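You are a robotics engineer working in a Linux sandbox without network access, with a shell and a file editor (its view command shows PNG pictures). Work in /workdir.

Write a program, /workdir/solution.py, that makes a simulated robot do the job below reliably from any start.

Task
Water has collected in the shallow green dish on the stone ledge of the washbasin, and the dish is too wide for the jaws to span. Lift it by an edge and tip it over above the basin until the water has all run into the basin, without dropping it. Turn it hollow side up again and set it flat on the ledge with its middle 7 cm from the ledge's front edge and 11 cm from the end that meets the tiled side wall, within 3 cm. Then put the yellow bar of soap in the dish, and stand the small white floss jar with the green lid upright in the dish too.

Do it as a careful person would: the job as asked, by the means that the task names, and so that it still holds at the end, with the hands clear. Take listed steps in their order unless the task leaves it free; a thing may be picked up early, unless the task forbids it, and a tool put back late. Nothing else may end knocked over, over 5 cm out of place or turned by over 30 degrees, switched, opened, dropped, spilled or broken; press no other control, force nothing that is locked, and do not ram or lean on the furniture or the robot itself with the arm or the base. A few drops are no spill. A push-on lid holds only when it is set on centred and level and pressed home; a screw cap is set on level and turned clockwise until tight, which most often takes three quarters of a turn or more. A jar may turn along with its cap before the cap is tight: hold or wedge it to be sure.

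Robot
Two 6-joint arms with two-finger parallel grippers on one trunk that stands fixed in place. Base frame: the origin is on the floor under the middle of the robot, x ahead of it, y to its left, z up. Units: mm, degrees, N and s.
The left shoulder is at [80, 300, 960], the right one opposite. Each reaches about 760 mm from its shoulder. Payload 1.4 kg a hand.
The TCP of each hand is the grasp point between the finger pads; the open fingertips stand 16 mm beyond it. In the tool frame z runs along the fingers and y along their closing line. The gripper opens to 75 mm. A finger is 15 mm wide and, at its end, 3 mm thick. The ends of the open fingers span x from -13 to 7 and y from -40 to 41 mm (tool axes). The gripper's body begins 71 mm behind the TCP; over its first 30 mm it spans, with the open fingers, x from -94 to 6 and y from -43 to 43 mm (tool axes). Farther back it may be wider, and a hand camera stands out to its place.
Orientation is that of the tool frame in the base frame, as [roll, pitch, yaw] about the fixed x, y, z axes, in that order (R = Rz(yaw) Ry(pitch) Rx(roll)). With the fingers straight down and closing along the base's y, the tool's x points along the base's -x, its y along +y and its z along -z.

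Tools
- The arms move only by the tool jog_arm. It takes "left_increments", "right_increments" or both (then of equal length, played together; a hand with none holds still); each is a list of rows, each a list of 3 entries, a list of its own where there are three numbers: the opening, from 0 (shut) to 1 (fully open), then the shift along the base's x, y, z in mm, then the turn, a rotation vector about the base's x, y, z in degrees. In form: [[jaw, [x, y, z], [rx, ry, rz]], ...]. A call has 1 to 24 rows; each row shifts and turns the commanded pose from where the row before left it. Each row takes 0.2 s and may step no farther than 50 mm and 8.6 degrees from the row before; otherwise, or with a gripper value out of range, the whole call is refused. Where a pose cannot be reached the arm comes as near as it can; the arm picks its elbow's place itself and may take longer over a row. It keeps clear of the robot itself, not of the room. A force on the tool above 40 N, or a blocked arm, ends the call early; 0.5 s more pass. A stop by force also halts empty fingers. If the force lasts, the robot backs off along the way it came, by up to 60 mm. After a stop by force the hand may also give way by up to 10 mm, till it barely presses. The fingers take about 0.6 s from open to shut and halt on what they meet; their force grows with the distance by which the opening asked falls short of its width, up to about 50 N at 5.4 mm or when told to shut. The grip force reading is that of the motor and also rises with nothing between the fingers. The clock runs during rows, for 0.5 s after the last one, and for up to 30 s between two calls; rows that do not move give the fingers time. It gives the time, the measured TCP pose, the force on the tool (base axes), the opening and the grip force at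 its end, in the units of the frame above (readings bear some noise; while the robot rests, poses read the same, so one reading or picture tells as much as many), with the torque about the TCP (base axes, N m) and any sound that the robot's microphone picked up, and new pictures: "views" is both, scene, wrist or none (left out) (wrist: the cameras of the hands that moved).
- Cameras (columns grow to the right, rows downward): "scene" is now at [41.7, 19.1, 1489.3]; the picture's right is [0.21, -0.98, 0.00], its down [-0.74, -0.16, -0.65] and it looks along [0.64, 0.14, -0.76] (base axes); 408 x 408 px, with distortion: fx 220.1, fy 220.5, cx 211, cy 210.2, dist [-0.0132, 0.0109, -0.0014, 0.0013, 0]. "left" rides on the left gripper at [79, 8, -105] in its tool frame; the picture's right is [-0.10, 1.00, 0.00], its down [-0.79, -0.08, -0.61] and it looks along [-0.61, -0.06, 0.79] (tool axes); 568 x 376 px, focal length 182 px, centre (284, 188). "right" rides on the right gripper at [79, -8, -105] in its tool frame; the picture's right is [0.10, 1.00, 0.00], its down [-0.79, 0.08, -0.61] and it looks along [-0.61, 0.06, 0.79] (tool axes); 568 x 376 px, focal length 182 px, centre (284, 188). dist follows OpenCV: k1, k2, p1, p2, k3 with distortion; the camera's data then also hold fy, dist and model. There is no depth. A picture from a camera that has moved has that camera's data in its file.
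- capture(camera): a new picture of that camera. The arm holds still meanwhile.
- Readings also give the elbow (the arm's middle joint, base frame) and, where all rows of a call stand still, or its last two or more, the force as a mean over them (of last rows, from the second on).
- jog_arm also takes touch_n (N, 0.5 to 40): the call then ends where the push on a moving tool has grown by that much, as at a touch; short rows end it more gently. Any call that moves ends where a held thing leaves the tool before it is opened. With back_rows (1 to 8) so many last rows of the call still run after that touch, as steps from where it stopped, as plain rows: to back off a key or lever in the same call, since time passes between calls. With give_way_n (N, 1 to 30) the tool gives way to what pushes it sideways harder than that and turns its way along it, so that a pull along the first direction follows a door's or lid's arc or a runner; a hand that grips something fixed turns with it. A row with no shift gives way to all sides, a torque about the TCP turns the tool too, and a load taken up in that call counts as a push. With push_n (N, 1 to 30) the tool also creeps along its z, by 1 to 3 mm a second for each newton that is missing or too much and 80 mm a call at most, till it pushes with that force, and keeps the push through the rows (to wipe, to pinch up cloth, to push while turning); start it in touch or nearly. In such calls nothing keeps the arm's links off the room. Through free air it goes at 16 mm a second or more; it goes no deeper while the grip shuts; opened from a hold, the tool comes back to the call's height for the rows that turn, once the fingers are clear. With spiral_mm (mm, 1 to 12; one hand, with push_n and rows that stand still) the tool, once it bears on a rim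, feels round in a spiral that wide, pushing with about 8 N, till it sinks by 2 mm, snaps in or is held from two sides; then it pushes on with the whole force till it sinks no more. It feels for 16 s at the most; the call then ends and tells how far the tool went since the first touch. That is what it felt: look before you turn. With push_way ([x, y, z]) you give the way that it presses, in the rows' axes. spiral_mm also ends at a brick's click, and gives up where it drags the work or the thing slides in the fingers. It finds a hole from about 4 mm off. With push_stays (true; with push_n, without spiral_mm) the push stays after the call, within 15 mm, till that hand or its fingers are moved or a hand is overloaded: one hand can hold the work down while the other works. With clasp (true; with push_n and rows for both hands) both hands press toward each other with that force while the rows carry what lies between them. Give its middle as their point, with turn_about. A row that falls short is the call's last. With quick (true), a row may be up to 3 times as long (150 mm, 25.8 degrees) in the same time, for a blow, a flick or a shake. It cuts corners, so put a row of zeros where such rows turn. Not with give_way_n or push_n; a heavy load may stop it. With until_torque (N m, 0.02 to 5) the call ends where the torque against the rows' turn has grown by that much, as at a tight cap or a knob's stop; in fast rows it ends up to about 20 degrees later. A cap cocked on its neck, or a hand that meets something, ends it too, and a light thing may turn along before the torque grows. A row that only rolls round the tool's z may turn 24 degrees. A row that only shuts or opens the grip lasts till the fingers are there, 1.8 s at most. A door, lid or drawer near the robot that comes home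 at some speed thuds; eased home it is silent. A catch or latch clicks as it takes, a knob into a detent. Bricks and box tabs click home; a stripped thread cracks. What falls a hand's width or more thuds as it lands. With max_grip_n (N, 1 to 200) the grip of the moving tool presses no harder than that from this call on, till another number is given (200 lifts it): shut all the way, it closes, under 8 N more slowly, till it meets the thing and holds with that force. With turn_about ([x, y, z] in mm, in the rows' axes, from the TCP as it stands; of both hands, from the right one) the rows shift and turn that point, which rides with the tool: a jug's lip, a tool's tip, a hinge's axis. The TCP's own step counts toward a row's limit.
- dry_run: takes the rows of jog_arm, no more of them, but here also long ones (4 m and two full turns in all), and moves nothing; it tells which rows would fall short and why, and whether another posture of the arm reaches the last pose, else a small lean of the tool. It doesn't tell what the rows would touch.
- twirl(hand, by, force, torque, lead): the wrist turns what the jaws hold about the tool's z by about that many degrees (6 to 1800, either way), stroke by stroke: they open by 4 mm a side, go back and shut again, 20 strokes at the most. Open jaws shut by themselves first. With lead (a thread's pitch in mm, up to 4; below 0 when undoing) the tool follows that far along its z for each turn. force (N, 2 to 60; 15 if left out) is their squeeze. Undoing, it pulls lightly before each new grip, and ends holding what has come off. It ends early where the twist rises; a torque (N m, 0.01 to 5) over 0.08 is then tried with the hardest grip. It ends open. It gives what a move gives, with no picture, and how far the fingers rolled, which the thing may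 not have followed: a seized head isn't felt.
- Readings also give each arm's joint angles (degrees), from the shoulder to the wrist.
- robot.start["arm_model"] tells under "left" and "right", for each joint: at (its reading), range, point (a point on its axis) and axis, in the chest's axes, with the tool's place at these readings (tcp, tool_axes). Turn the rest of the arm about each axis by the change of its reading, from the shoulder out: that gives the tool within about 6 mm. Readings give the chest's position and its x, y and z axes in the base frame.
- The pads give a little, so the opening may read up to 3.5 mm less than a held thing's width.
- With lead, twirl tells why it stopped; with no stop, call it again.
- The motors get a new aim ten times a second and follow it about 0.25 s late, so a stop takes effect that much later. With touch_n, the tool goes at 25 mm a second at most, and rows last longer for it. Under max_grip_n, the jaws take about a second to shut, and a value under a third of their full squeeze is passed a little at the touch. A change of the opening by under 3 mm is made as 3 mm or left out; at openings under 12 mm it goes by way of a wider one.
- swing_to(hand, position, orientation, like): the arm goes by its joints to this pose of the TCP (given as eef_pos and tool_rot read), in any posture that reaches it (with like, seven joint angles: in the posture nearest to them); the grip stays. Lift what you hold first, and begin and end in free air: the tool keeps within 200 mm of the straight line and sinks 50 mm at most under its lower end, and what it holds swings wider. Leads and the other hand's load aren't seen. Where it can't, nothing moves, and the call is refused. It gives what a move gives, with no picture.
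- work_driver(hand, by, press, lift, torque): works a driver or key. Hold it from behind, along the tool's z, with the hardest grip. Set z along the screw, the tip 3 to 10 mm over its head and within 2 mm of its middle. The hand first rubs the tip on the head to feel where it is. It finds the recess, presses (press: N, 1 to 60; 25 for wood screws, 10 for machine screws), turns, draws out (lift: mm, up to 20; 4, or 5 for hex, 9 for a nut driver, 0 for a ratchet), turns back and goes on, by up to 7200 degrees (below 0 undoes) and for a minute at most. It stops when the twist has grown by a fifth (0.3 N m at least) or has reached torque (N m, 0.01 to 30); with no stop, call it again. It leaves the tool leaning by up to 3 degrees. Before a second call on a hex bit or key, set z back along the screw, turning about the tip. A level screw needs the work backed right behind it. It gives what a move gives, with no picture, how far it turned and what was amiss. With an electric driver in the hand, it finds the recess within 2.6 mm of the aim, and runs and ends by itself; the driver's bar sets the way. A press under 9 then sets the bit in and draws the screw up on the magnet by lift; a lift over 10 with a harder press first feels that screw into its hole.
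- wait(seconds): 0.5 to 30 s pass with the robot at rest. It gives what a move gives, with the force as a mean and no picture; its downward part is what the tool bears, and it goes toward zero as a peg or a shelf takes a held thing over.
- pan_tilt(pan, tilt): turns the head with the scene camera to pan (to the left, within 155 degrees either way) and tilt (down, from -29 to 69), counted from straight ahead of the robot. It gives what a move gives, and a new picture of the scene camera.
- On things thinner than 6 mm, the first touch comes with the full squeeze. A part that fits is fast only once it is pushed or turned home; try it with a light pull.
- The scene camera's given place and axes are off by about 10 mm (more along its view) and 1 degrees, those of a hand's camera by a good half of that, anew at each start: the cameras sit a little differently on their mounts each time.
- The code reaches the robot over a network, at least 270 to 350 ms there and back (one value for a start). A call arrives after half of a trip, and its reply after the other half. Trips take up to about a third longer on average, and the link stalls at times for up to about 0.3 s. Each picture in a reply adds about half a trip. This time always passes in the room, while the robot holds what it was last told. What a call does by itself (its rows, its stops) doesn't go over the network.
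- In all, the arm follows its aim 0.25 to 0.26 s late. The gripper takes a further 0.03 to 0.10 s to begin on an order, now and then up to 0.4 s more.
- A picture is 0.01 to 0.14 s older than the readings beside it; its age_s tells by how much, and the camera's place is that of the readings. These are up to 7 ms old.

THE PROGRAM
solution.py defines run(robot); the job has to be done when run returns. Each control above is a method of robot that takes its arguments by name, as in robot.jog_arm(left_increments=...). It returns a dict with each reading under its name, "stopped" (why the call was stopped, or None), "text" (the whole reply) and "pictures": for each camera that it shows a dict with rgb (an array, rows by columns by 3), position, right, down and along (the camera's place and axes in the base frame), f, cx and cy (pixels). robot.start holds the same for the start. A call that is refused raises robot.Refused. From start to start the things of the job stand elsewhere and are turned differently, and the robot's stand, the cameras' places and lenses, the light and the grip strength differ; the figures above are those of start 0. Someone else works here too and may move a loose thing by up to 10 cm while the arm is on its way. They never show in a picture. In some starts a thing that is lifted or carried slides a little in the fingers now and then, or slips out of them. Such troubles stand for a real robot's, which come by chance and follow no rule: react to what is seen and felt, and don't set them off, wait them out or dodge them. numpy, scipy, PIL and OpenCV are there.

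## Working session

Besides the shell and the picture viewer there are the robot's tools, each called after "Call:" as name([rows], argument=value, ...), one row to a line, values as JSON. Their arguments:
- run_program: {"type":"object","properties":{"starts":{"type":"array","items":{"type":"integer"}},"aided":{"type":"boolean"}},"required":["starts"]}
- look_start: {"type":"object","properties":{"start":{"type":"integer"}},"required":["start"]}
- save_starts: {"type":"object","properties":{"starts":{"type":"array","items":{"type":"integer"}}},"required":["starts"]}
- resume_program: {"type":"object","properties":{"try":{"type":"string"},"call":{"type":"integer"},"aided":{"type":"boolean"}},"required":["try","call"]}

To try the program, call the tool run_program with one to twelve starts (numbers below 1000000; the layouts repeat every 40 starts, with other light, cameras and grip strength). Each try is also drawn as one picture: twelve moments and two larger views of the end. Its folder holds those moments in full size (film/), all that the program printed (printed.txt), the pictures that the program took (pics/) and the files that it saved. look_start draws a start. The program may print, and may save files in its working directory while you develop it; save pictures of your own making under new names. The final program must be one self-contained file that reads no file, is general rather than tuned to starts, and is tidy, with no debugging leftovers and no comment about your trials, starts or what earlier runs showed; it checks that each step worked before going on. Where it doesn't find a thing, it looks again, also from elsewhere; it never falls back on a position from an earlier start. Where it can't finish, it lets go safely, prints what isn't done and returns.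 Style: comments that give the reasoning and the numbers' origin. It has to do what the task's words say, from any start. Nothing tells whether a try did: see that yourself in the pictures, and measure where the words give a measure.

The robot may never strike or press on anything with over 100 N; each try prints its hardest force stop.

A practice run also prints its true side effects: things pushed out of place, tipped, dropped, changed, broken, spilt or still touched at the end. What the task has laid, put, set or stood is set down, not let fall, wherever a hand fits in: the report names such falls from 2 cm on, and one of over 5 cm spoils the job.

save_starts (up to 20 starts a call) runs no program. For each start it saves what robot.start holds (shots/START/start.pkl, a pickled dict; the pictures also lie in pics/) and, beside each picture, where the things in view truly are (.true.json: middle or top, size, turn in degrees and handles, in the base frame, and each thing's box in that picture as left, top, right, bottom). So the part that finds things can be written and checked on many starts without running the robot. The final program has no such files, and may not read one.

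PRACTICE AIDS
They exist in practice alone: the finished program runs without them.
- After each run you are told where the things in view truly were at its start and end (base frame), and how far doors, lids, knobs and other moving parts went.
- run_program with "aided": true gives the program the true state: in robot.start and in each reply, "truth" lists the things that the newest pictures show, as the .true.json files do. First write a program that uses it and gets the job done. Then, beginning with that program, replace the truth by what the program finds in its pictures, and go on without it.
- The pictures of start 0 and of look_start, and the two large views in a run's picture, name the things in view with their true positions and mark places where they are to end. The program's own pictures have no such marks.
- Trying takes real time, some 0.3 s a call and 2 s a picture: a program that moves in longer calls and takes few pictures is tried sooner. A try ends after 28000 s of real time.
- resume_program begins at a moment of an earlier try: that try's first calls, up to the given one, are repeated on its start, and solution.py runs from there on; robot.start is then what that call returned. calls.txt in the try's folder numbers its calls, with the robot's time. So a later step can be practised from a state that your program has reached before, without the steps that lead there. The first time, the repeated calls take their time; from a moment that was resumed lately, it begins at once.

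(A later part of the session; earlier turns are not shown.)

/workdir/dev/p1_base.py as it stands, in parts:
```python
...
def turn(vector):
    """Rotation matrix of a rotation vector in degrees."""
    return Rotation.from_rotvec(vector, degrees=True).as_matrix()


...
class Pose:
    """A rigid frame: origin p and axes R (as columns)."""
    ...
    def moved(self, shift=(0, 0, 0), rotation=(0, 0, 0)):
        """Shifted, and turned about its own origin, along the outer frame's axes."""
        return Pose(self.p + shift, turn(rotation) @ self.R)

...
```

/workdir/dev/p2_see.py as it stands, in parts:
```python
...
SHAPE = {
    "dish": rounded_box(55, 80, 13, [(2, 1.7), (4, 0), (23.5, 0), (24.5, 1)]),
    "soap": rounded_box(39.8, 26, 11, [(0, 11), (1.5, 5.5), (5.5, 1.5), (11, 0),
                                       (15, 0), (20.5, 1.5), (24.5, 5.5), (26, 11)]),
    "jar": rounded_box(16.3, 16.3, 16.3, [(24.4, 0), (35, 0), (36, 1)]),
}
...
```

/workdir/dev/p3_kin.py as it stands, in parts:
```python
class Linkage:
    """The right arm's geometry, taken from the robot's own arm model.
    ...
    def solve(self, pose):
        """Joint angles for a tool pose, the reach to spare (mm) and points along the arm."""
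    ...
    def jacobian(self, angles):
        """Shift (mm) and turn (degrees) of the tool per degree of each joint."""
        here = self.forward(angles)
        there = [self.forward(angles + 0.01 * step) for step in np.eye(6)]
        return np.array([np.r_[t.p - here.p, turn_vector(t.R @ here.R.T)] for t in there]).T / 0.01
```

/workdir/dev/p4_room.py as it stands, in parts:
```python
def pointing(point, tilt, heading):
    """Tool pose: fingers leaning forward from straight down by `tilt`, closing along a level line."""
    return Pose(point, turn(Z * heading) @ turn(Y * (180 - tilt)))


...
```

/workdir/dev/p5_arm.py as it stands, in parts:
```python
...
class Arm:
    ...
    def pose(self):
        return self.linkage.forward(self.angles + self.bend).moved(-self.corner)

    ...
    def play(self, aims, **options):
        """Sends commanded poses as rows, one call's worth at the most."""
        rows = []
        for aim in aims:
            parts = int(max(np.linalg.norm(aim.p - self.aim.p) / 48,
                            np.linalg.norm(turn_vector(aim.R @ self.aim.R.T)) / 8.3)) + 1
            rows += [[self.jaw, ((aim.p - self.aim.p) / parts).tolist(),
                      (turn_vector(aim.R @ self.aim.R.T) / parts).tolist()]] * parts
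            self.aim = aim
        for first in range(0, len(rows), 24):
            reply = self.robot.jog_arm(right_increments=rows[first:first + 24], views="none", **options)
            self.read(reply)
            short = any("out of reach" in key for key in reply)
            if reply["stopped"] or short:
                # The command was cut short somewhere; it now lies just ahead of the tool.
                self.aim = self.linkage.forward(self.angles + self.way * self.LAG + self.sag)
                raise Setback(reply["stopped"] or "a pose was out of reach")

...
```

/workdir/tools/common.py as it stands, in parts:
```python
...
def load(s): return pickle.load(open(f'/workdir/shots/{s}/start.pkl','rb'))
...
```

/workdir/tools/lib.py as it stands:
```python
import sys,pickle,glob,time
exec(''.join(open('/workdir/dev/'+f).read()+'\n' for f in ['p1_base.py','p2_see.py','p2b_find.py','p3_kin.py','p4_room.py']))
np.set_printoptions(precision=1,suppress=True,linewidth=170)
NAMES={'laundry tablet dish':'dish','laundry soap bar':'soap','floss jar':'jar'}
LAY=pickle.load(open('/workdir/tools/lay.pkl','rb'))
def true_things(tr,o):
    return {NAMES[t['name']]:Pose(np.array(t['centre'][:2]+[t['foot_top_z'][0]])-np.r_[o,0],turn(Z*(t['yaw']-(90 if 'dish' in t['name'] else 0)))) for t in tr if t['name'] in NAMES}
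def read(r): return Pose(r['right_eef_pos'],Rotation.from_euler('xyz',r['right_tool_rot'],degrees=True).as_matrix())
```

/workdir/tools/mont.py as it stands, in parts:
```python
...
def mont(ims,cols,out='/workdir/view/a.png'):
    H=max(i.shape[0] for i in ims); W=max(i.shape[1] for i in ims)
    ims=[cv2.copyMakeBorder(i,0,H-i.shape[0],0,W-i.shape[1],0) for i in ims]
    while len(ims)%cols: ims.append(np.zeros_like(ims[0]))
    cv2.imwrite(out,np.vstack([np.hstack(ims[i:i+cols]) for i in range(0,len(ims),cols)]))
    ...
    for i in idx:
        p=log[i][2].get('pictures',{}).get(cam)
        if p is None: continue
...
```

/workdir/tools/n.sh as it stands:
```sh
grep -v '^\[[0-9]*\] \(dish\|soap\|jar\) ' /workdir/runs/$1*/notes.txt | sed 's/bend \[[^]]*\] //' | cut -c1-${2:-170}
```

View /workdir/runs/007_start9/film.png

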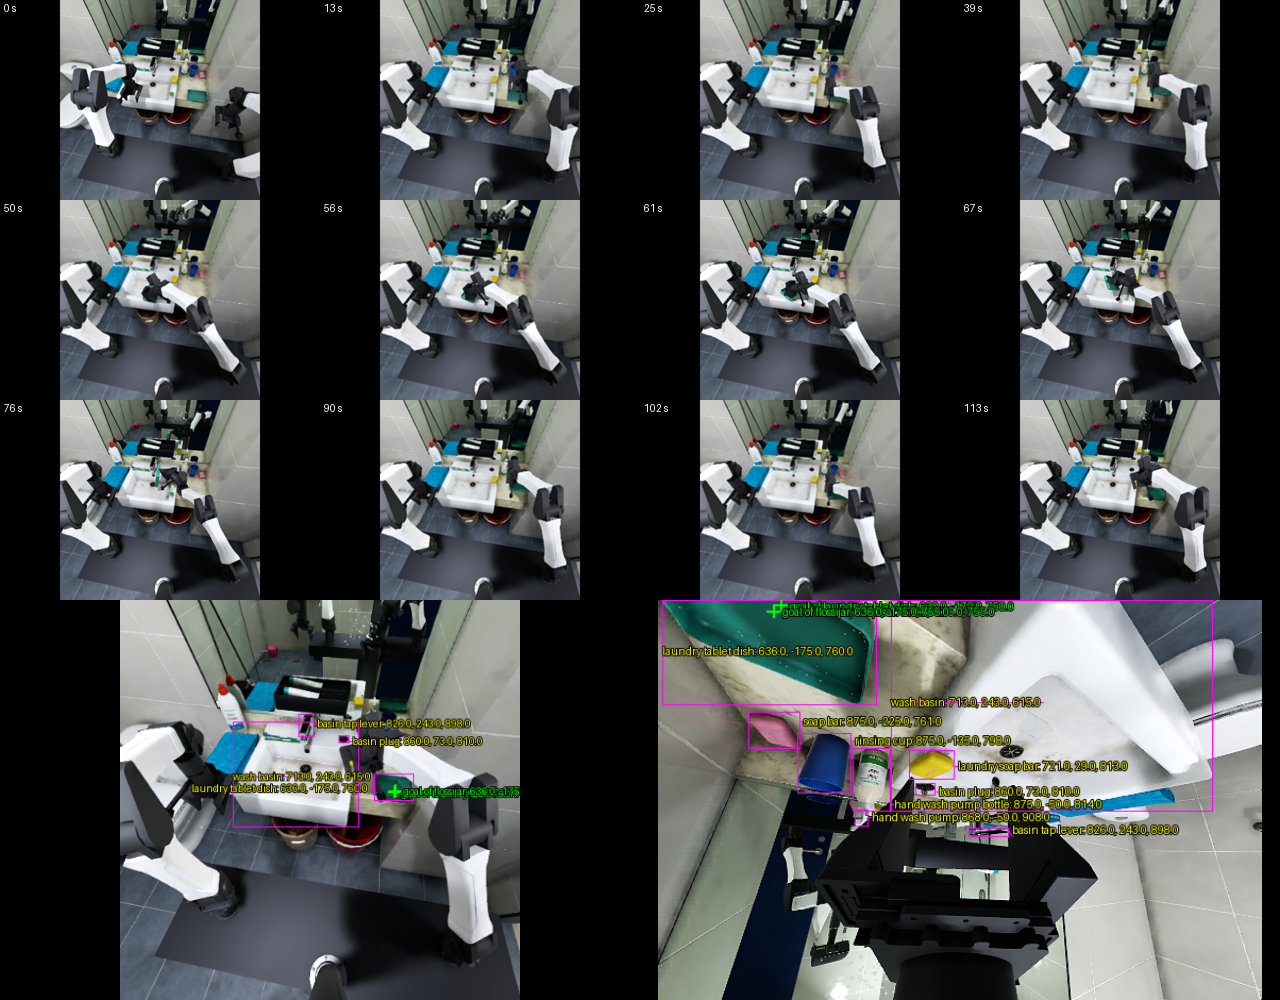

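```bash
cd /workdir/tools; python - <<'E'
from lib import *
from mont import mont
log=pickle.load(open('/workdir/runs/007_start9/log.pkl','rb'))
ims=[]
for i,(n,k,r) in enumerate(log):
    if 28<i<48:
        if 'right_eef_pos' in r:
            p=read(r); print(i,n,r['time_s'],p.p-[560,-280,0],'cam',p([93,-10,-123])-[560,-280,0],r['right_contact_force'],[x for x in r if 'sound' in x or 'micro' in x],len(k.get('right_increments',[])))
    if 'scene' in r.get('pictures',{}):
        im=r['pictures']['scene']['rgb'][140:280,150:290,::-1]; im=cv2.resize(im,None,fx=2.6,fy=2.6,interpolation=cv2.INTER_CUBIC); cv2.putText(im,str(i),(4,18),0,.6,(0,0,255),2); ims.append(im)
for i in (31,41,44): ims.append(cv2.resize(np.ascontiguousarray(log[i][2]['pictures']['right']['rgb'][::-1,::-1,::-1]),None,fx=.64,fy=.64))
mont(ims,4)
for i,(n,k,r) in enumerate(log):
    if 'thud' in r['text'] or 'sound' in r['text']: print(i,[l for l in r['text'].split('\n') if 'thud' in l or 'sound' in l])
E
```

```text
29 jog_arm 45.0 [-42.2 324.5 864.3] cam [-146.1  214.4  895.2] [-5.1, -3.4, -0.6] [] 20
30 jog_arm 49.9 [-123.1  471.5  854.4] cam [-127.1  320.   884.8] [-5.7, -6.2, -0.6] [] 20
33 jog_arm 56.1 [-112.   486.3  859.8] cam [-132.2  333.1  863.5] [-0.7, -0.9, -0.4] [] 18
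34 jog_arm 60.5 [-86.4 500.1 873.1] cam [-138.4  356.2  851.5] [6.1, 6.2, -1.5] [] 18
36 jog_arm 66.3 [-12.1 493.7 935.5] cam [-122.9  401.2  880.4] [1.6, 2.1, -1.7] [] 22
38 jog_arm 71.6 [ 87.3 423.1 963.2] cam [-58.6 385.9 928.3] [-7.2, -4.1, 2.3] [] 20
39 wait 75.5 [ 87.4 422.9 963.2] cam [-58.5 385.7 928.3] [-7.8, -3.9, 1.8] [] 0
42 jog_arm 80.4 [-38.9 505.3 918.5] cam [-130.4  390.4  870.7] [-3.5, -3.6, -0.6] [] 15
43 jog_arm 84.2 [-123.2  472.4  855.1] cam [-126.1  320.5  883.4] [2.9, 3.0, -1.9] [] 15
45 jog_arm 90.3 [ 75.2 185.2 879.8] cam [-76.8 174.3 905.1] [-7.9, -3.4, -0.6] [] 23
46 jog_arm 92.7 [ 76.1 183.1 801.3] cam [-75.8 171.9 827.5] [-1.2, -1.3, 1.7] [] 8
45 ['heard: thud']
```

View /workdir/view/a.png

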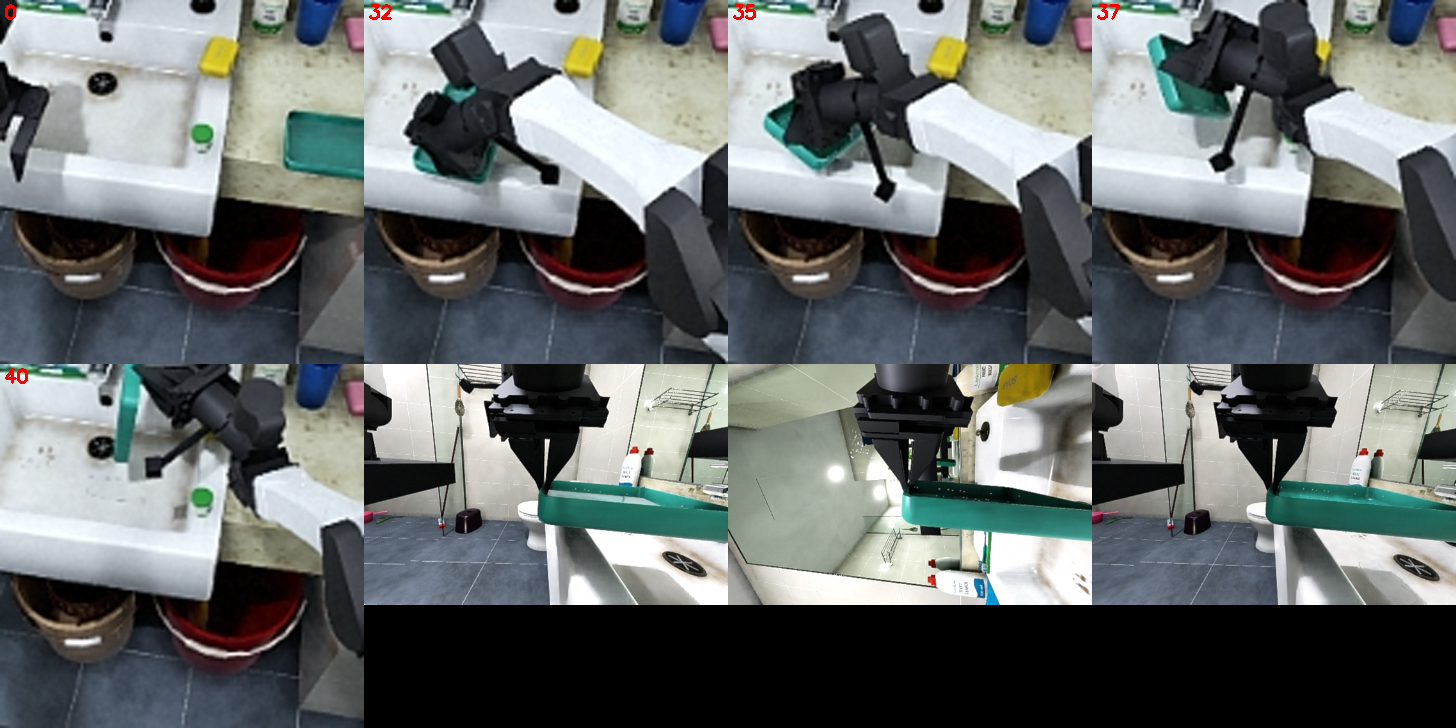

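```bash
cd /workdir/tools; sh n.sh 007_start15 150 | grep -v room; for s in 5 11; do echo; sh n.sh 007_start$s 150 | grep 'choose\|drag\|miss\|down\|tipped\|pour\|mount'; done
```

```text
[7] mount [ 4.6 -0.2  2.7] 0.08
[7] look [-70.4  94.  910.7] {dish: ([ 93.7 192.2 748.6] -0.06), soap: ([ 69.9 298.6 798.8] -0.29), jar: ([-61.1 305.6 800.3] 0.00)}
[7] look [-71.5  95.8 911.2] {dish: ([ 94.7 189.  749.1] -0.20), soap: ([ 70.  295.2 799.7] -0.55), jar: ([-59.5 305.9 798.7] 0.01)}
[9] look [-29.7 151.2 905.9] {dish: ([ 90.1 199.1 748.7] 0.06), soap: ([ 64.5 305.3 799.8] -0.32), jar: ([-65.3 314.8 799.4] 0.01)}
[9] choose dish None
[9] choose dish (4.40 [  0.  -62.   26.9] 36.00 -0.00 (22.26 32.15 8.24))
[11] look [ 88.8 137.5 818.9] {dish: ([ 94.3 198.9 747.9] -0.17)}
[17] look [ 97.  139.8 770.2] {dish: ([ 94.3 201.9 749.4] -0.71)}
[17] miss [ 0.8 -0.1  6.9]
[22] drag 10 [ 90.1 135.  748. ]
[26] look [-30.3 146.  904.4] {dish: ([ 88.8 153.6 748. ] 1.02), soap: ([ 64.4 306.4 800.1] -0.12), jar: ([-65.8 315.4 800. ] 0.01)}
[26] choose dish (12.22 [-20.   78.5  21.8] 43.00 -0.00 (22.47 14.37 3.72))
[28] look [ 68.9 229.4 813. ] {dish: ([ 88.6 155.8 748.1] 0.96), soap: ([ 65.  309.8 799.8] -1.31)}
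[30] look [ 67.8 233.9 770.7] {dish: ([ 86.9 157.3 747.7] 1.57)}
[30] miss [-3.  -1.4  1.2]
[33] grip 2.40
[35] hold dish [ 0.6 -0.8  1.8] [ 0.2  0.2 -0. ] 0.73 0.19 [0.9 0.5 0.2 0.2 0.2 0.4] 2.40
[42] look [ 57.7 233.9 872.8] {}
[43] hold dish [-0.3 -0.9  1.8] [ 0.2  0.1 -0.1] 0.70 0.17 [0.9 0.5 0.2 0.2 0.2 0.4] 2.40
[43] pour 80 23 [860. 830. 805. 805. 805. 805. 805. 805.]
[46] hold dish [-0.5 -0.7  1.8] [ 0.2 -0.  -0. ] 0.74 0.12 [0.9 0.5 0.2 0.1 0.2 0.4] 2.40
[47] pour 80 23 [860. 830. 805. 805. 805. 805. 805. 805.]
[57] hold dish [-0.5 -0.4  2.3] [-0.  -0.  -0.1] 0.71 0.22 [0.9 0.5 0.2 0.2 0.2 0.4] 2.20
[57] tipped 109.88
[60] hold dish [-0.4 -0.7  1.9] [ 0.1 -0.  -0. ] 0.72 0.13 [0.9 0.6 0.2 0.1 0.2 0.4] 2.20
[64] look [ 52.2 191.  799.4] {}
[65] hold dish [ 0.6 -0.4  1.8] [ 0.1 -0.   0. ] 0.78 0.17 [0.9 0.5 0.2 0.2 0.2 0.4] 2.20
[68] down [0.3 0.1 0. ]
[72] look [-26.1 152.6 911.4] {dish: ([ 75.  109.4 747.6] 0.10), soap: ([ 64.6 304.2 800.1] -0.34), jar: ([-65.5 313.2 800.2] 0.01)}
[74] look [-28.3 271.  926.9] {soap: ([ 63.9 307.7 800.1] 0.35), jar: ([-66.  316.4 800.1] 0.01)}
[74] choose soap (9.12 [-9.   0.  19.4] 50.00 10.00 (16.03 8.81 8.15))
[76] look [ 58.5 309.3 865. ] {soap: ([ 66.2 310.4 800.2] -0.14)}
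[81] look [ 57.6 309.  818.6] {soap: ([ 66.3 309.3 804.3] 0.03)}
[81] miss [ 3.8 -0.3  3.5]
[87] grip 53.00
[89] hold soap [ 0.9  1.  -0.8] [ 0.4 -0.4 -0.7] 0.57 0.18 [0.6 0.5 0.7 0.4 1.5 0.9] 53.00
[91] look [ 55.7 140.2 801.9] {dish: ([ 71.1 110.3 747.8] 0.65)}
[92] hold soap [19.8  1.2 -0.2] [-0.3 -0.3 -0.3] 0.57 0.26 [1.  0.5 0.8 0.4 1.6 0.9] 52.90
[99] down [-1.5 -0.7  1.1]
[103] look [-106.5  248.9  934.3] {dish: ([ 64.7 112.5 748.6] 1.25), soap: ([ 60.3 137.6 748.4] -2.98), jar: ([-64.1 316.6 800.3] 0.01)}
[103] choose jar (19.00 [ 0.   0.  22.8] 38.00 15.00 (56.65 27.19 12.14))
[105] look [-64.  315.2 860.3] {jar: ([-67.7 314.1 800.3] -0.00), dish: ([ 59.6 111.1 748.6] 1.03)}
[107] look [-67.7 314.8 822.6] {jar: ([-69.9 313.6 800.4] -0.00)}
[107] miss [-1.6  0.7  1.9]
[113] grip 31.20
[115] hold jar [-0.1 -0.3  0.2] [-0.2  0.1  0. ] 0.31 0.14 [1.4 0.6 0.2 0.5 0.5 0. ] 31.20
[117] look [ 61.1  79.3 817.8] {dish: ([ 62.3 111.4 746.6] 0.82)}
[118] hold jar [-0.2  0.4 -2. ] [ 0.4  6.2 -0. ] 0.35 0.24 [1.4 0.9 0.3 0.7 0.4 0. ] 31.20
[124] down [3.9 0.1 3.4]
[128] look [-29.4 149.7 905.3] {dish: ([ 62.8 112.8 748.4] 1.00), soap: ([ 56.9 138.4 750.1] -3.50), jar: ([ 73.4  77.1 752.4] 0.82)}

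[7] mount [  2.4  -8.1 -11.3] 0.11
[9] choose dish None
[9] choose dish (1.21 [-32.1 -15.   25.1] 52.00 -0.00 (26.19 18.39 6.41))
[17] miss [ 1.1 -2.5  1.2]
[22] drag 12 [ 80.  147.3 748. ]
[26] choose dish (12.26 [ 0.  78.5 21.8] 43.00 -0.00 (17.50 8.34 3.72))
[30] miss [-1.7 -0.7  0.1]
[41] pour 85 21 [860. 830. 805. 805. 805. 805. 805.]
[45] pour 85 21 [860. 830. 805. 805. 805. 805. 805.]
[54] tipped 99.70
[66] down [ 2.2  2.  -0. ]
[72] choose soap (13.83 [ 0.   0.  19.4] 50.00 5.00 (21.84 18.60 9.96))
[80] miss [ 3.3 -0.   1.4]
[96] down [ 2.4 -0.5  2.9]
[100] choose jar (19.00 [ 0.   0.  22.8] 38.00 15.00 (39.82 26.55 12.14))
[108] miss [5.7 0.5 1.2]
[124] down [ 0.7 -1.1 -0.6]

[7] mount [-3.2  7.5 -1.2] 0.13
[9] choose dish None
[9] choose dish (0.67 [-29.2 -15.   24.5] 56.00 -0.00 (19.49 13.92 6.39))
[17] miss [ 3.  -1.2 -0.1]
[20] drag 11 [ 80. 139. 748.]
[24] choose dish (9.97 [-20.   78.5  21.1] 49.00 -0.00 (19.11 21.64 3.70))
[30] miss [1.4 0.8 1.2]
[39] pour 75 21 [860. 830. 805. 805. 805. 805. 805.]
[43] pour 75 21 [860. 830. 805. 805. 805. 805. 805.]
[52] tipped 99.99
[66] down [5.9 0.5 6.1]
[72] choose soap (5.83 [ 0.   0.  18.2] 58.00 20.00 (21.33 11.99 3.67))
[77] miss [-0.5  1.7  1.3]
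[89] down [ 3.  -0.5  4.9]
[93] choose jar (19.00 [ 0.   0.  22.8] 38.00 15.00 (73.03 28.42 12.14))
[101] miss [-2.7  1.8  0.3]
[117] down [ 0.4 -0.4 -0.3]
```

```bash
cd /workdir/tools; cat > calls.py <<'E'
from lib import *
run=glob.glob(f'/workdir/runs/{sys.argv[1]}*')[0]; log=pickle.load(open(run+'/log.pkl','rb')); o=np.r_[LAY[int(run.split('start')[1])%40]['o'],0]
cmd=read(log[0][2])
for i,(n,k,r) in enumerate(log):
    rows=(k or {}).get('right_increments',[])
    for j,s,w in rows: cmd=cmd.moved(s,w)
    if int(sys.argv[2])<=i<=int(sys.argv[3]) and 'right_eef_pos' in r:
        p=read(r); print(i,len(rows),r['time_s'],p.p-o,'cmd-p',cmd.p-p.p,'F',np.array(r['right_contact_force']),'w',r['right_gripper_width'],r['right_grip_force'],'q',np.array(r['right_joint angles'])[[1,3,4]],r['stopped'] or '',r.get('heard',''))
E
python calls.py 007_start15 10 24;  python calls.py 007_start15 88 101; python mont.py 007_start15 right 3 0.9 17 81 89 92 118 128
```

```text
10 8 16.0 [ 92.2 142.5 828.7] cmd-p [ 2.4 -3.6 -2. ] F [-15.5  -5.7  -0.7] w 0.0 39.7 q [66.5 42.3 33. ]  
12 7 18.8 [ 98.8 142.1 786.9] cmd-p [ -2.   -4.  -11.3] F [-0.4  0.6  2. ] w 0.0 40.3 q [70.8 43.8 26.6]  
13 2 20.0 [ 97.6 142.3 782.8] cmd-p [-1.5 -2.8 -6.3] F [-10.4  -3.7   0.3] w 0.0 40.0 q [71.8 42.3 27.9]  
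14 2 21.2 [ 99.5 142.2 783.8] cmd-p [-0.8 -2.5  3.8] F [8.2 3.7 0. ] w 0.0 40.3 q [71.4 43.1 26.6]  
15 2 22.4 [ 94.6 139.3 785.3] cmd-p [ 0.4 -1.9  1.8] F [-4.8 -2.2 -0.6] w 0.0 40.1 q [70.6 44.1 27.7]  
16 2 23.6 [102.1 143.8 784.6] cmd-p [-2.4 -2.1 -5.2] F [ 4.8  2.5 -0.1] w 0.0 39.8 q [71.9 42.1 26.6]  
18 4 25.9 [ 97.5 143.4 786.6] cmd-p [-0.2  2.1  9.7] F [ 7.9  3.2 -1.6] w 0.0 40.5 q [71.4 42.2 28.1]  
19 2 27.1 [100.3 145.  796.3] cmd-p [0.4 2.1 5.2] F [-3.6 -1.7 -1.8] w 0.0 40.4 q [70.7 41.8 28.4]  
20 2 28.3 [ 97.9 144.  787.5] cmd-p [1.2 1.8 8.1] F [ 8.2  2.9 -1.7] w 0.0 39.9 q [70.6 44.1 26.5]  
21 2 29.5 [ 99.5 145.4 796. ] cmd-p [-2.5  0.9 -7.2] F [-7.8 -2.3  0.6] w 0.0 40.7 q [70.4 42.6 27.8]  
22 2 30.7 [ 98.4 144.4 788.9] cmd-p [-2.7 -0.8 -8.9] F [1.5 0.8 1.7] w 0.0 39.7 q [70.9 43.1 27.3]  
23 15 34.5 [ 92.9  81.4 787.3] cmd-p [  5.5 -17.1   8.7] F [ 1.3  3.4 -1.6] w 0.0 39.9 q [61.6 62.4 15.6]  
24 7 36.7 [ 92.9  84.2 833.4] cmd-p [ 2.8  0.7 11.9] F [-1.4 -0.7 -2.3] w 0.0 39.8 q [58.2 58.  23.7]  
88 4 155.4 [ 50.8 313.  845.7] cmd-p [ 4.   3.1 20.4] F [-0.8 -1.4 -3.4] w 53.0 39.8 q [70.4 37.2 23.7]  
90 13 159.4 [ 61.7 145.  819.3] cmd-p [ 1.4 -2.  -4.4] F [0.7 0.7 1. ] w 52.9 39.3 q [51.1 81.5 -2.5]  
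93 4 162.1 [ 40.2 143.4 812.7] cmd-p [ 4.6  3.9 14.7] F [ 5.3  1.2 -3.2] w 52.9 38.1 q [47.8 89.8 -7.6]  
94 5 163.9 [ 51.1 148.  806.5] cmd-p [ -3.6   0.7 -14.2] F [-4.8 -1.8  3.8] w 52.8 38.0 q [ 50.2  88.9 -11.9]  
95 2 165.1 [ 41.4 145.3 783.6] cmd-p [ -7.5  -0.7 -13.2] F [ 0.1 -0.2  3.3] w 52.4 36.2 q [ 51.9  90.1 -12.5]  
96 2 166.3 [ 41.8 144.9 785.8] cmd-p [2.4 4.3 8.3] F [-2.9 -1.9 -1.5] w 52.4 36.1 q [ 51.7  89.4 -11. ]  
97 2 167.6 [ 42.9 144.8 786.9] cmd-p [2.  3.2 9.9] F [ 2.2  0.5 -2.5] w 52.4 36.2 q [ 51.7  89.4 -11.3]  
98 2 168.8 [ 42.8 145.1 786.7] cmd-p [ 3.4  4.  14.3] F [ 3.9  1.7 -2.1] w 52.4 36.3 q [ 51.7  89.7 -11.9]  
99 4 170.4 [ 42.9 145.4 784.1] cmd-p [ -3.1   2.  -11.7] F [-3.8 -1.4  3.2] w 52.4 36.0 q [ 52.   90.1 -13. ]  
100 3 172.0 [ 44.  146.6 783.5] cmd-p [ -4.2   0.8 -11.1] F [-3.4 -0.7  2.5] w 65.4 0.0 q [ 52.3  90.1 -13.6]  
101 7 174.2 [ 44.9 148.6 828.3] cmd-p [ 1.   2.4 10.4] F [ 0.4 -0.3 -5.3] w 65.4 0.1 q [46.7 88.7 -7. ]  
```

View /workdir/view/a.png

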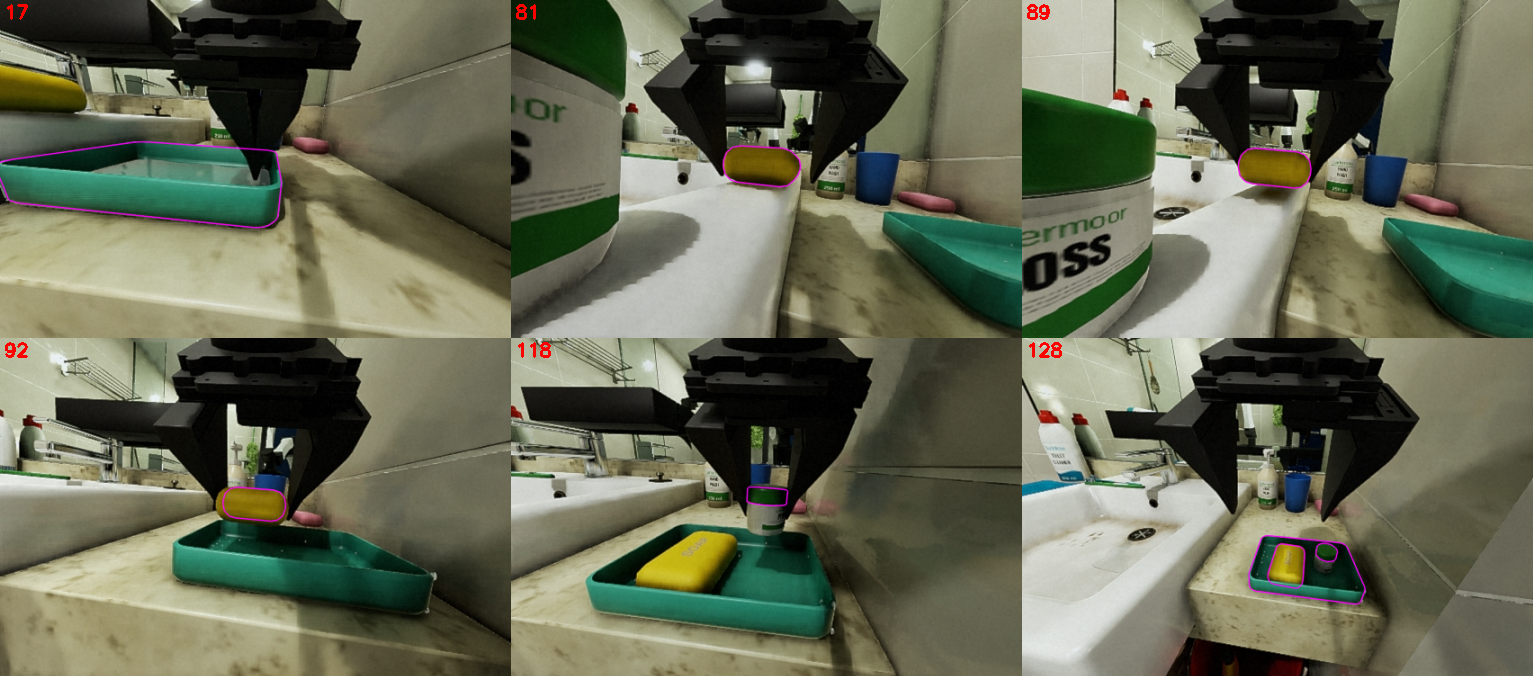

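```bash
cd /workdir/tools; cat > fric.py <<'E'
from lib import *
def data(run):
    log=pickle.load(open(run+'/log.pkl','rb')); K=Linkage(log[0][2]); cmd=read(log[0][2]); q=K.solve(cmd)[0]; out=[]
    for i,(n,k,r) in enumerate(log):
        rows=(k or {}).get('right_increments',[])
        if not rows: continue
        C=[]
        for j,s,w in rows: cmd=cmd.moved(s,w); C.append(K.solve(cmd)[0])
        q1=K.solve(read(r))[0]; out.append((i,q,np.array(C),q1,r)); q=q1
    return out
if __name__=='__main__':
  for run in sorted(glob.glob('/workdir/runs/'+sys.argv[1]+'*')):
    D=data(run); print(run[-8:])
    for j in range(6):
        def res(x):
            e=[]
            for i,q,C,q1,r in D:
                a=q[j]
                for c in C[:,j]: a=np.clip(a,c-x[1]-x[0],c-x[1]+x[0])
                e.append(q1[j]-a)
            return np.array(e)
        s=least_squares(res,[.4,0],loss='soft_l1',f_scale=.1); e=res(s.x); small=np.array([len(d[2])<=3 for d in D])
        print(f'  j{j+1} lag {s.x[0]:.2f} bias {s.x[1]:+.2f} rms small {e[small].std():.2f} big {e[~small].std():.2f}',end=' |' if j%3<2 else '\n')
  D=data('/workdir/runs/007_start15')
  np.set_printoptions(precision=2)
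  for i,q,C,q1,r in D:
    if 10<=i<=24 or 93<=i<=99: print(i,'cmd',C[-1,:4],'moved',(q1-q)[:4],'stretch',(C[-1]-q1)[:4])
E
python fric.py 007
```

```text
_start11
  j1 lag 0.17 bias +0.01 rms small 0.05 big 0.07 |  j2 lag 0.87 bias -0.27 rms small 0.11 big 0.34 |  j3 lag 0.34 bias -0.02 rms small 0.25 big 0.49
  j4 lag 0.51 bias -0.34 rms small 0.48 big 0.54 |  j5 lag 0.26 bias +0.05 rms small 0.12 big 0.17 |  j6 lag 0.21 bias -0.07 rms small 0.16 big 0.20
_start15
  j1 lag 0.22 bias +0.00 rms small 0.06 big 0.22 |  j2 lag 0.93 bias -0.35 rms small 0.33 big 0.34 |  j3 lag 0.34 bias +0.35 rms small 0.48 big 0.53
  j4 lag 0.40 bias -0.50 rms small 0.40 big 0.63 |  j5 lag 0.27 bias +0.06 rms small 0.23 big 0.22 |  j6 lag 0.28 bias +0.05 rms small 0.17 big 0.18
7_start5
  j1 lag 0.13 bias +0.00 rms small 0.06 big 0.10 |  j2 lag 0.94 bias -0.26 rms small 0.17 big 0.36 |  j3 lag 0.49 bias -0.17 rms small 0.50 big 0.51
  j4 lag 0.43 bias -0.21 rms small 0.42 big 0.58 |  j5 lag 0.32 bias +0.15 rms small 0.16 big 0.20 |  j6 lag 0.23 bias +0.06 rms small 0.17 big 0.19
7_start9
  j1 lag 0.20 bias -0.04 rms small 0.06 big 0.07 |  j2 lag 1.00 bias -0.32 rms small 0.17 big 0.39 |  j3 lag 0.34 bias -0.20 rms small 0.25 big 0.43
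  j4 lag 0.37 bias -0.20 rms small 0.48 big 0.56 |  j5 lag 0.27 bias +0.12 rms small 0.27 big 0.24 |  j6 lag 0.29 bias -0.10 rms small 0.07 big 0.25
10 cmd [21.19 66.97 41.85 32.88] moved [ -5.65  27.11 -26.28  -8.31] stretch [-0.31  0.46 -0.4  -0.13]
12 cmd [21.01 71.76 43.84 26.56] moved [-0.23  4.25  1.47 -6.33] stretch [-0.26  1.    0.12 -0.12]
13 cmd [20.98 72.14 42.66 27.77] moved [ 0.    1.03 -1.51  1.28] stretch [-0.28  0.35  0.45 -0.2 ]
14 cmd [20.95 70.29 44.49 26.34] moved [-0.09 -0.45  1.04 -1.39] stretch [-0.22 -1.05  1.24 -0.24]
15 cmd [21.02 70.09 44.53 27.65] moved [-0.01 -0.82  0.78  1.25] stretch [-0.15 -0.42  0.5  -0.18]
16 cmd [21.09 71.91 43.04 26.36] moved [ 0.06  1.44 -1.99 -1.08] stretch [-0.14 -0.04  0.99 -0.39]
18 cmd [21.69 69.96 43.18 28.08] moved [ 0.23 -0.64  0.39  1.29] stretch [ 0.23 -1.34  0.75  0.04]
19 cmd [21.72 69.49 43.49 27.06] moved [ 0.03 -0.53 -0.79  0.53] stretch [ 0.24 -1.28  1.85 -1.51]
20 cmd [21.72 69.55 44.58 26.19] moved [ 0.07 -0.15  2.24 -1.88] stretch [ 0.17 -1.07  0.7  -0.5 ]
21 cmd [21.66 70.96 42.69 27.87] moved [ 0.   -0.23 -1.39  1.3 ] stretch [ 0.11  0.57  0.2  -0.12]
22 cmd [21.59 71.4  43.68 26.9 ] moved [-0.06  0.52  0.4  -0.49] stretch [ 0.1   0.48  0.79 -0.6 ]
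23 cmd [13.61 60.56 62.68 15.67] moved [ -6.18  -9.3   19.42 -11.78] stretch [-1.71 -1.06  0.37 -0.04]
24 cmd [15.67 57.03 58.05 23.54] moved [ 0.33 -3.43 -4.36  8.07] stretch [ 0.03 -1.16  0.11 -0.24]
93 cmd [25.51 46.53 89.92 -8.74] moved [ 0.86 -3.25  8.18 -5.  ] stretch [ 0.23 -1.29  0.23 -1.23]
94 cmd [ 25.52  51.67  89.29 -12.88] moved [-0.    2.35 -0.73 -4.43] stretch [ 0.25  1.5   0.32 -0.94]
95 cmd [ 25.58  52.78  90.65 -12.06] moved [ 0.11  1.7   1.19 -0.55] stretch [0.2  0.92 0.5  0.43]
96 cmd [ 25.54  51.    89.33 -11.36] moved [-0.08 -0.15 -0.84  1.63] stretch [ 0.24 -0.71  0.01 -0.5 ]
97 cmd [ 25.57  50.57  90.34 -12.96] moved [-0.02 -0.04  0.1  -0.46] stretch [ 0.28 -1.1   0.91 -1.64]
98 cmd [ 25.62  50.18  90.49 -13.43] moved [ 0.05 -0.    0.22 -0.42] stretch [ 0.28 -1.49  0.85 -1.68]
99 cmd [ 25.54  53.28  90.48 -14.21] moved [ 0.01  0.3   0.51 -1.28] stretch [ 0.2   1.31  0.32 -1.17]
```

```bash
cd /workdir/tools; cat > fric2.py <<'E'
from fric import *
np.set_printoptions(precision=2)
for run in ['007_start15','007_start5']:
  D=data('/workdir/runs/'+run); K=Linkage(pickle.load(open(f'/workdir/runs/{run}/log.pkl','rb'))[0][2]); S=[];T=[]
  for i,q,C,q1,r in D:
    J=K.jacobian(q1); tau=-(J[:3].T@np.array(r['right_contact_force'])*0.0573+J[3:].T@np.array(r['right_moment'])); S.append(C[-1]-q1); T.append(tau)
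    if run[-2:]=='15' and (10<=i<=24 or 93<=i<=99): print(i,'moved',(q1-q)[:4],'stretch',(C[-1]-q1)[:4],'tau',tau[:4])
  S=np.array(S);T=np.array(T)
  for j in range(6):
    p=np.polyfit(T[:,j],S[:,j],1); print(j+1,'deg/Nm, offset',p,'res',(S[:,j]-np.polyval(p,T[:,j])).std().round(2),'tau sd',T[:,j].std().round(2), 'pcts',np.percentile(T[:,j],[5,25,50,75,95]))
E
python fric2.py
```

```text
10 moved [ -5.65  27.11 -26.28  -8.31] stretch [-0.31  0.46 -0.4  -0.13] tau [ 0.07 -2.5  -4.07 -3.53]
12 moved [-0.23  4.25  1.47 -6.33] stretch [-0.26  1.    0.12 -0.12] tau [-0.47  1.16  0.64  0.16]
13 moved [ 0.    1.03 -1.51  1.28] stretch [-0.28  0.35  0.45 -0.2 ] tau [-0.01 -1.72 -2.7  -2.28]
14 moved [-0.09 -0.45  1.04 -1.39] stretch [-0.22 -1.05  1.24 -0.24] tau [-0.39  1.53  2.29  1.87]
15 moved [-0.01 -0.82  0.78  1.25] stretch [-0.15 -0.42  0.5  -0.18] tau [ 0.25 -1.19 -1.5  -1.11]
16 moved [ 0.06  1.44 -1.99 -1.08] stretch [-0.14 -0.04  0.99 -0.39] tau [-0.41  0.94  1.4   1.19]
18 moved [ 0.23 -0.64  0.39  1.29] stretch [ 0.23 -1.34  0.75  0.04] tau [-0.33  0.54  1.66  1.69]
19 moved [ 0.03 -0.53 -0.79  0.53] stretch [ 0.24 -1.28  1.85 -1.51] tau [ 0.19 -1.76 -1.66 -1.06]
20 moved [ 0.07 -0.15  2.24 -1.88] stretch [ 0.17 -1.07  0.7  -0.5 ] tau [0.01 0.41 1.6  1.61]
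21 moved [ 0.   -0.23 -1.39  1.3 ] stretch [ 0.11  0.57  0.2  -0.12] tau [-0.29 -0.9  -1.77 -1.59]
22 moved [-0.06  0.52  0.4  -0.49] stretch [ 0.1   0.48  0.79 -0.6 ] tau [-0.21  1.28  1.    0.5 ]
23 moved [ -6.18  -9.3   19.42 -11.78] stretch [-1.71 -1.06  0.37 -0.04] tau [-1.8  -0.63  0.01  0.2 ]
24 moved [ 0.33 -3.43 -4.36  8.07] stretch [ 0.03 -1.16  0.11 -0.24] tau [ 0.15 -1.53 -1.23 -0.58]
93 moved [ 0.86 -3.25  8.18 -5.  ] stretch [ 0.23 -1.29  0.23 -1.23] tau [ 0.45 -1.08  0.48  0.41]
94 moved [-0.    2.35 -0.73 -4.43] stretch [ 0.25  1.5   0.32 -0.94] tau [-0.08  1.18 -0.46 -0.49]
95 moved [ 0.11  1.7   1.19 -0.55] stretch [0.2  0.92 0.5  0.43] tau [0.18 1.67 0.99 0.34]
96 moved [-0.08 -0.15 -0.84  1.63] stretch [ 0.24 -0.71  0.01 -0.5 ] tau [ 0.4  -1.32 -1.57 -0.75]
97 moved [-0.02 -0.04  0.1  -0.46] stretch [ 0.28 -1.1   0.91 -1.64] tau [ 0.17 -1.03 -0.16  0.01]
98 moved [ 0.05 -0.    0.22 -0.42] stretch [ 0.28 -1.49  0.85 -1.68] tau [-0.08 -0.53  0.6   0.37]
99 moved [ 0.01  0.3   0.51 -1.28] stretch [ 0.2   1.31  0.32 -1.17] tau [-0.02  0.89 -0.43 -0.43]
1 deg/Nm, offset [0.29 0.01] res 0.22 tau sd 0.52 pcts [-0.66 -0.29  0.01  0.4   0.79]
2 deg/Nm, offset [ 0.37 -0.23] res 0.84 tau sd 1.15 pcts [-2.26 -1.01 -0.23  0.74  1.3 ]
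3 deg/Nm, offset [0.18 0.4 ] res 0.59 tau sd 1.37 pcts [-2.39 -1.34 -0.16  0.93  1.76]
4 deg/Nm, offset [-0.09 -0.61] res 0.65 tau sd 1.1 pcts [-2.12 -0.71 -0.06  0.65  1.6 ]
5 deg/Nm, offset [0.03 0.1 ] res 0.35 tau sd 0.24 pcts [-0.29 -0.1  -0.    0.11  0.29]
6 deg/Nm, offset [0.71 0.04] res 0.32 tau sd 0.12 pcts [-0.2  -0.08 -0.01  0.08  0.21]
1 deg/Nm, offset [0.04 0.01] res 0.15 tau sd 0.44 pcts [-0.54 -0.28  0.06  0.35  0.75]
2 deg/Nm, offset [ 0.34 -0.05] res 0.84 tau sd 0.89 pcts [-1.74 -0.82 -0.29  0.43  0.96]
3 deg/Nm, offset [ 0.21 -0.15] res 0.62 tau sd 1.29 pcts [-2.24 -1.26 -0.03  0.65  1.66]
4 deg/Nm, offset [-0.09 -0.3 ] res 0.64 tau sd 1.03 pcts [-1.63 -0.87 -0.04  0.52  1.42]
5 deg/Nm, offset [0.12 0.2 ] res 0.34 tau sd 0.25 pcts [-0.37 -0.13 -0.01  0.15  0.38]
6 deg/Nm, offset [0.75 0.05] res 0.28 tau sd 0.12 pcts [-0.21 -0.07  0.    0.08  0.18]
```

```bash
cd /workdir/tools; cat > fric3.py <<'E'
from fric import *
np.set_printoptions(precision=2)
ALL=[]
for run in sorted(glob.glob('/workdir/runs/00[67]*')):
    K=Linkage(pickle.load(open(run+'/log.pkl','rb'))[0][2])
    for i,q,C,q1,r in data(run):
        w=r['right_gripper_width']; load='free' if r['right_grip_force']<10 or w<1 else 'dish' if w<8 else 'jar' if w<40 else 'soap'
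        ALL.append((run[-4:],i,q,C,q1,K.jacobian(q1),load))
def pred(d,lag,bias):
    a=d[2]
    for c in d[3]: a=np.clip(a,c-bias-lag,c-bias+lag)
    return a
def cart(d,e):
    v=d[5]@e; a=np.radians(d[4][0]); return np.array([v[0]*np.cos(a)+v[1]*np.sin(a),-v[0]*np.sin(a)+v[1]*np.cos(a),v[2],*(v[3:]*4)])
F=[d for d in ALL if d[6]=='free']
f=lambda x:np.concatenate([cart(d,d[4]-pred(d,x[:6],x[6:])) for d in F])
x=least_squares(f,np.r_[.2,.9,.4,.4,.3,.3,np.zeros(6)],loss='soft_l1',f_scale=1.5,diff_step=1e-2).x; print('lag',x[:6],'bias',x[6:])
for load in ('free','dish','soap','jar'):
  for big in (1,0):
    E=np.array([cart(d,d[4]-pred(d,x[:6],x[6:])) for d in ALL if d[6]==load and (len(d[3])>3)==big]); print(load,big,len(E),'mean',E.mean(0)[:3],'sd',E.std(0))
for run in set(d[0] for d in ALL):
    E=np.array([cart(d,d[4]-pred(d,x[:6],x[6:])) for d in F if d[0]==run and len(d[3])>3]); print(run,E.mean(0)[:3],E.std(0)[:3])
    print('    dish z',np.array([cart(d,d[4]-pred(d,x[:6],x[6:]))[2] for d in ALL if d[0]==run and d[6]=='dish']).round(0))
E
python fric3.py
```

```text
lag [0.17 0.81 0.38 0.23 0.26 0.25] bias [ 0.   -0.14  0.05 -0.13  0.04  0.01]
free 1 105 mean [ 0.16  0.11 -0.02] sd [1.22 1.8  2.26 0.76 1.07 0.85]
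free 0 97 mean [-0.1   0.04 -0.18] sd [1.29 0.74 2.07 0.73 1.11 0.59]
dish 1 80 mean [-2.89  0.63 -6.85] sd [2.09 0.94 3.91 2.46 1.82 0.91]
dish 0 35 mean [-2.05  0.73 -3.07] sd [2.28 0.87 3.85 0.72 2.71 0.6 ]
soap 1 20 mean [-3.97  0.09 -5.9 ] sd [2.44 0.85 5.48 1.13 2.51 0.62]
soap 0 16 mean [-2.21 -0.09 -3.43] sd [3.19 0.67 5.53 1.26 3.41 0.41]
jar 1 21 mean [-2.07 -0.09 -2.44] sd [1.32 0.78 1.63 0.73 1.23 0.5 ]
jar 0 14 mean [-1.28  0.63 -1.22] sd [1.24 0.87 1.4  0.51 1.21 0.46]
art9 [-0.66  0.34 -0.03] [1.3  0.8  1.06]
    dish z [  1.  -7.  -6.  -9.  -9.  -1.  -1.  -8.  -6.  -8. -12. -10. -11.  -7.  -8.  -7.  -2.  -4.  -3.  -2.   1.  -2.  -2.  -2.]
rt11 [ 0.31 -0.33  0.11] [1.07 0.54 1.57]
    dish z [  2.  -9.  -7.  -4.  -5.   5. -10.  -8. -13. -14. -10.  -5. -11.  -7.  -8.  -4.  -3.  -3.  -3.  -4.  -1.  -5.   2.]
art0 [-0.   -0.01 -0.43] [0.81 0.71 1.49]
    dish z [  0. -11.  -3.  -3. -11.  -6.  -9. -10. -10. -10.  -6. -12.  -8.  -7.  -4.  -6.  -4.  -1.  -0.   3.   3.   5.]
rt15 [0.46 0.37 0.12] [1.34 3.36 3.34]
    dish z [ -0. -10.  -8. -13.  -9.  -3.  -6.  -8. -11.  -8. -10. -13. -16.  -7.  -6.   0.  -5.  -5.  -2.  -4.  -3.   1.  -3.]
art5 [0.17 0.28 0.03] [1.32 0.72 2.26]
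    dish z [  0.  -7.  -9.  -6. -12.  -3.  -5.  -5.  -7. -10. -10. -12. -11.  -5.  -8.  -7.  -6.  -3.  -2.  -3.  -4.  -4.  -2.]
```

```bash
cd /workdir/tools; cat > t_pour.py <<'E'
from lib import *
K=Linkage(pickle.load(open('/workdir/shots/0/start.pkl','rb')))
def marg(pose,o):
    q,s,_=K.solve(pose.moved(np.r_[o,0])); return min(s/2,np.minimum(q-K.range[:,0],K.range[:,1]-q).min()),q
S=SHAPE['dish']; lip=np.array([-45,-76,25.])
cases=[(pointing([off,78.5,21],tilt,0),o) for tilt,off in ((37,0),(43,0),(49,0),(43,-20),(49,-20)) for o in ([560,-330],[560,-280],[560,-230],[610,-280])]
for phi in (90,105,115):
    res=[]
    for psi in range(-20,50,5):
        for beta in range(-30,21,5):
            R=turn(Z*psi)@turn(phi*(turn(-Z*beta)@X))
            for px,py,pz in ((40,440,805),(40,480,805),(60,460,830),(20,460,805)):
                m=[marg(Pose(np.array([px,py,pz])-R@lip,R)@h,o) for h,o in cases]
                res.append((min(a[0] for a in m),psi,beta,(px,py,pz),m[5][1].round()))
    res.sort(key=lambda r:-r[0]); print(phi)
    for pl in ((40,440,805),(40,480,805),(60,460,830),(20,460,805)): print('  ',[r for r in res if r[3]==pl][0])
    print('  ',[r for r in res if r[2]==0][0])
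E
python t_pour.py; python calls.py 007_start9 36 38;  python -c "
import pickle
l=pickle.load(open('/workdir/runs/007_start9/log.pkl','rb'));print(l[38][2]['right_joint angles'])"
```

```text
90
   (np.float64(12.58954383088735), -5, 20, (40, 440, 805), array([ 42.,  66.,  73., -63., 108.,  71.]))
   (np.float64(1.0071626138061447), 5, 20, (40, 480, 805), array([ 42.,  72.,  60., -56.,  98.,  73.]))
   (np.float64(0.8408580560811174), 0, 20, (60, 460, 830), array([ 41.,  69.,  60., -53., 102.,  72.]))
   (np.float64(13.461581493520157), -5, 15, (20, 460, 805), array([ 43.,  65.,  72., -58., 104.,  76.]))
   (np.float64(3.318324513072781), -20, 0, (20, 460, 805), array([ 39.,  65.,  64., -40., 102.,  90.]))
105
   (np.float64(11.123833039420077), -20, 0, (40, 440, 805), array([ 34.,  68.,  74., -63.,  98.,  99.]))
   (np.float64(7.227177555647472), -15, 10, (40, 480, 805), array([ 42.,  74.,  67., -69., 110.,  86.]))
   (np.float64(7.424011470384983), -15, 10, (60, 460, 830), array([ 39.,  70.,  68., -66., 108.,  87.]))
   (np.float64(14.518562226745644), -20, 0, (20, 460, 805), array([ 37.,  67.,  76., -64., 101.,  98.]))
   (np.float64(14.518562226745644), -20, 0, (20, 460, 805), array([ 37.,  67.,  76., -64., 101.,  98.]))
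115
   (np.float64(4.607571037463387), -15, 0, (40, 440, 805), array([ 31.,  75.,  71., -74.,  92., 107.]))
   (np.float64(2.125514157236637), -20, 0, (40, 480, 805), array([ 37.,  78.,  65., -71., 102., 104.]))
   (np.float64(4.060976651214304), -20, 5, (60, 460, 830), array([ 37.,  74.,  69., -75., 107.,  97.]))
   (np.float64(5.870808790636659), -20, -5, (20, 460, 805), array([ 33.,  74.,  72., -70.,  93., 110.]))
   (np.float64(4.607571037463387), -15, 0, (40, 440, 805), array([ 31.,  75.,  71., -74.,  92., 107.]))
36 22 66.3 [-12.1 493.7 935.5] cmd-p [ 3.4 -0.6 19.8] F [ 1.6  2.1 -1.7] w 2.1 50.9 q [ 65.3  56.6 -24.9]  
38 20 71.6 [ 87.3 423.1 963.2] cmd-p [ 1.6 -4.   2.5] F [-7.2 -4.1  2.3] w 2.1 50.9 q [ 84.2  36.2 -43.1]  
[28.8, 84.2, 0.0, 36.2, -43.1, 66.8, 94.9]
```

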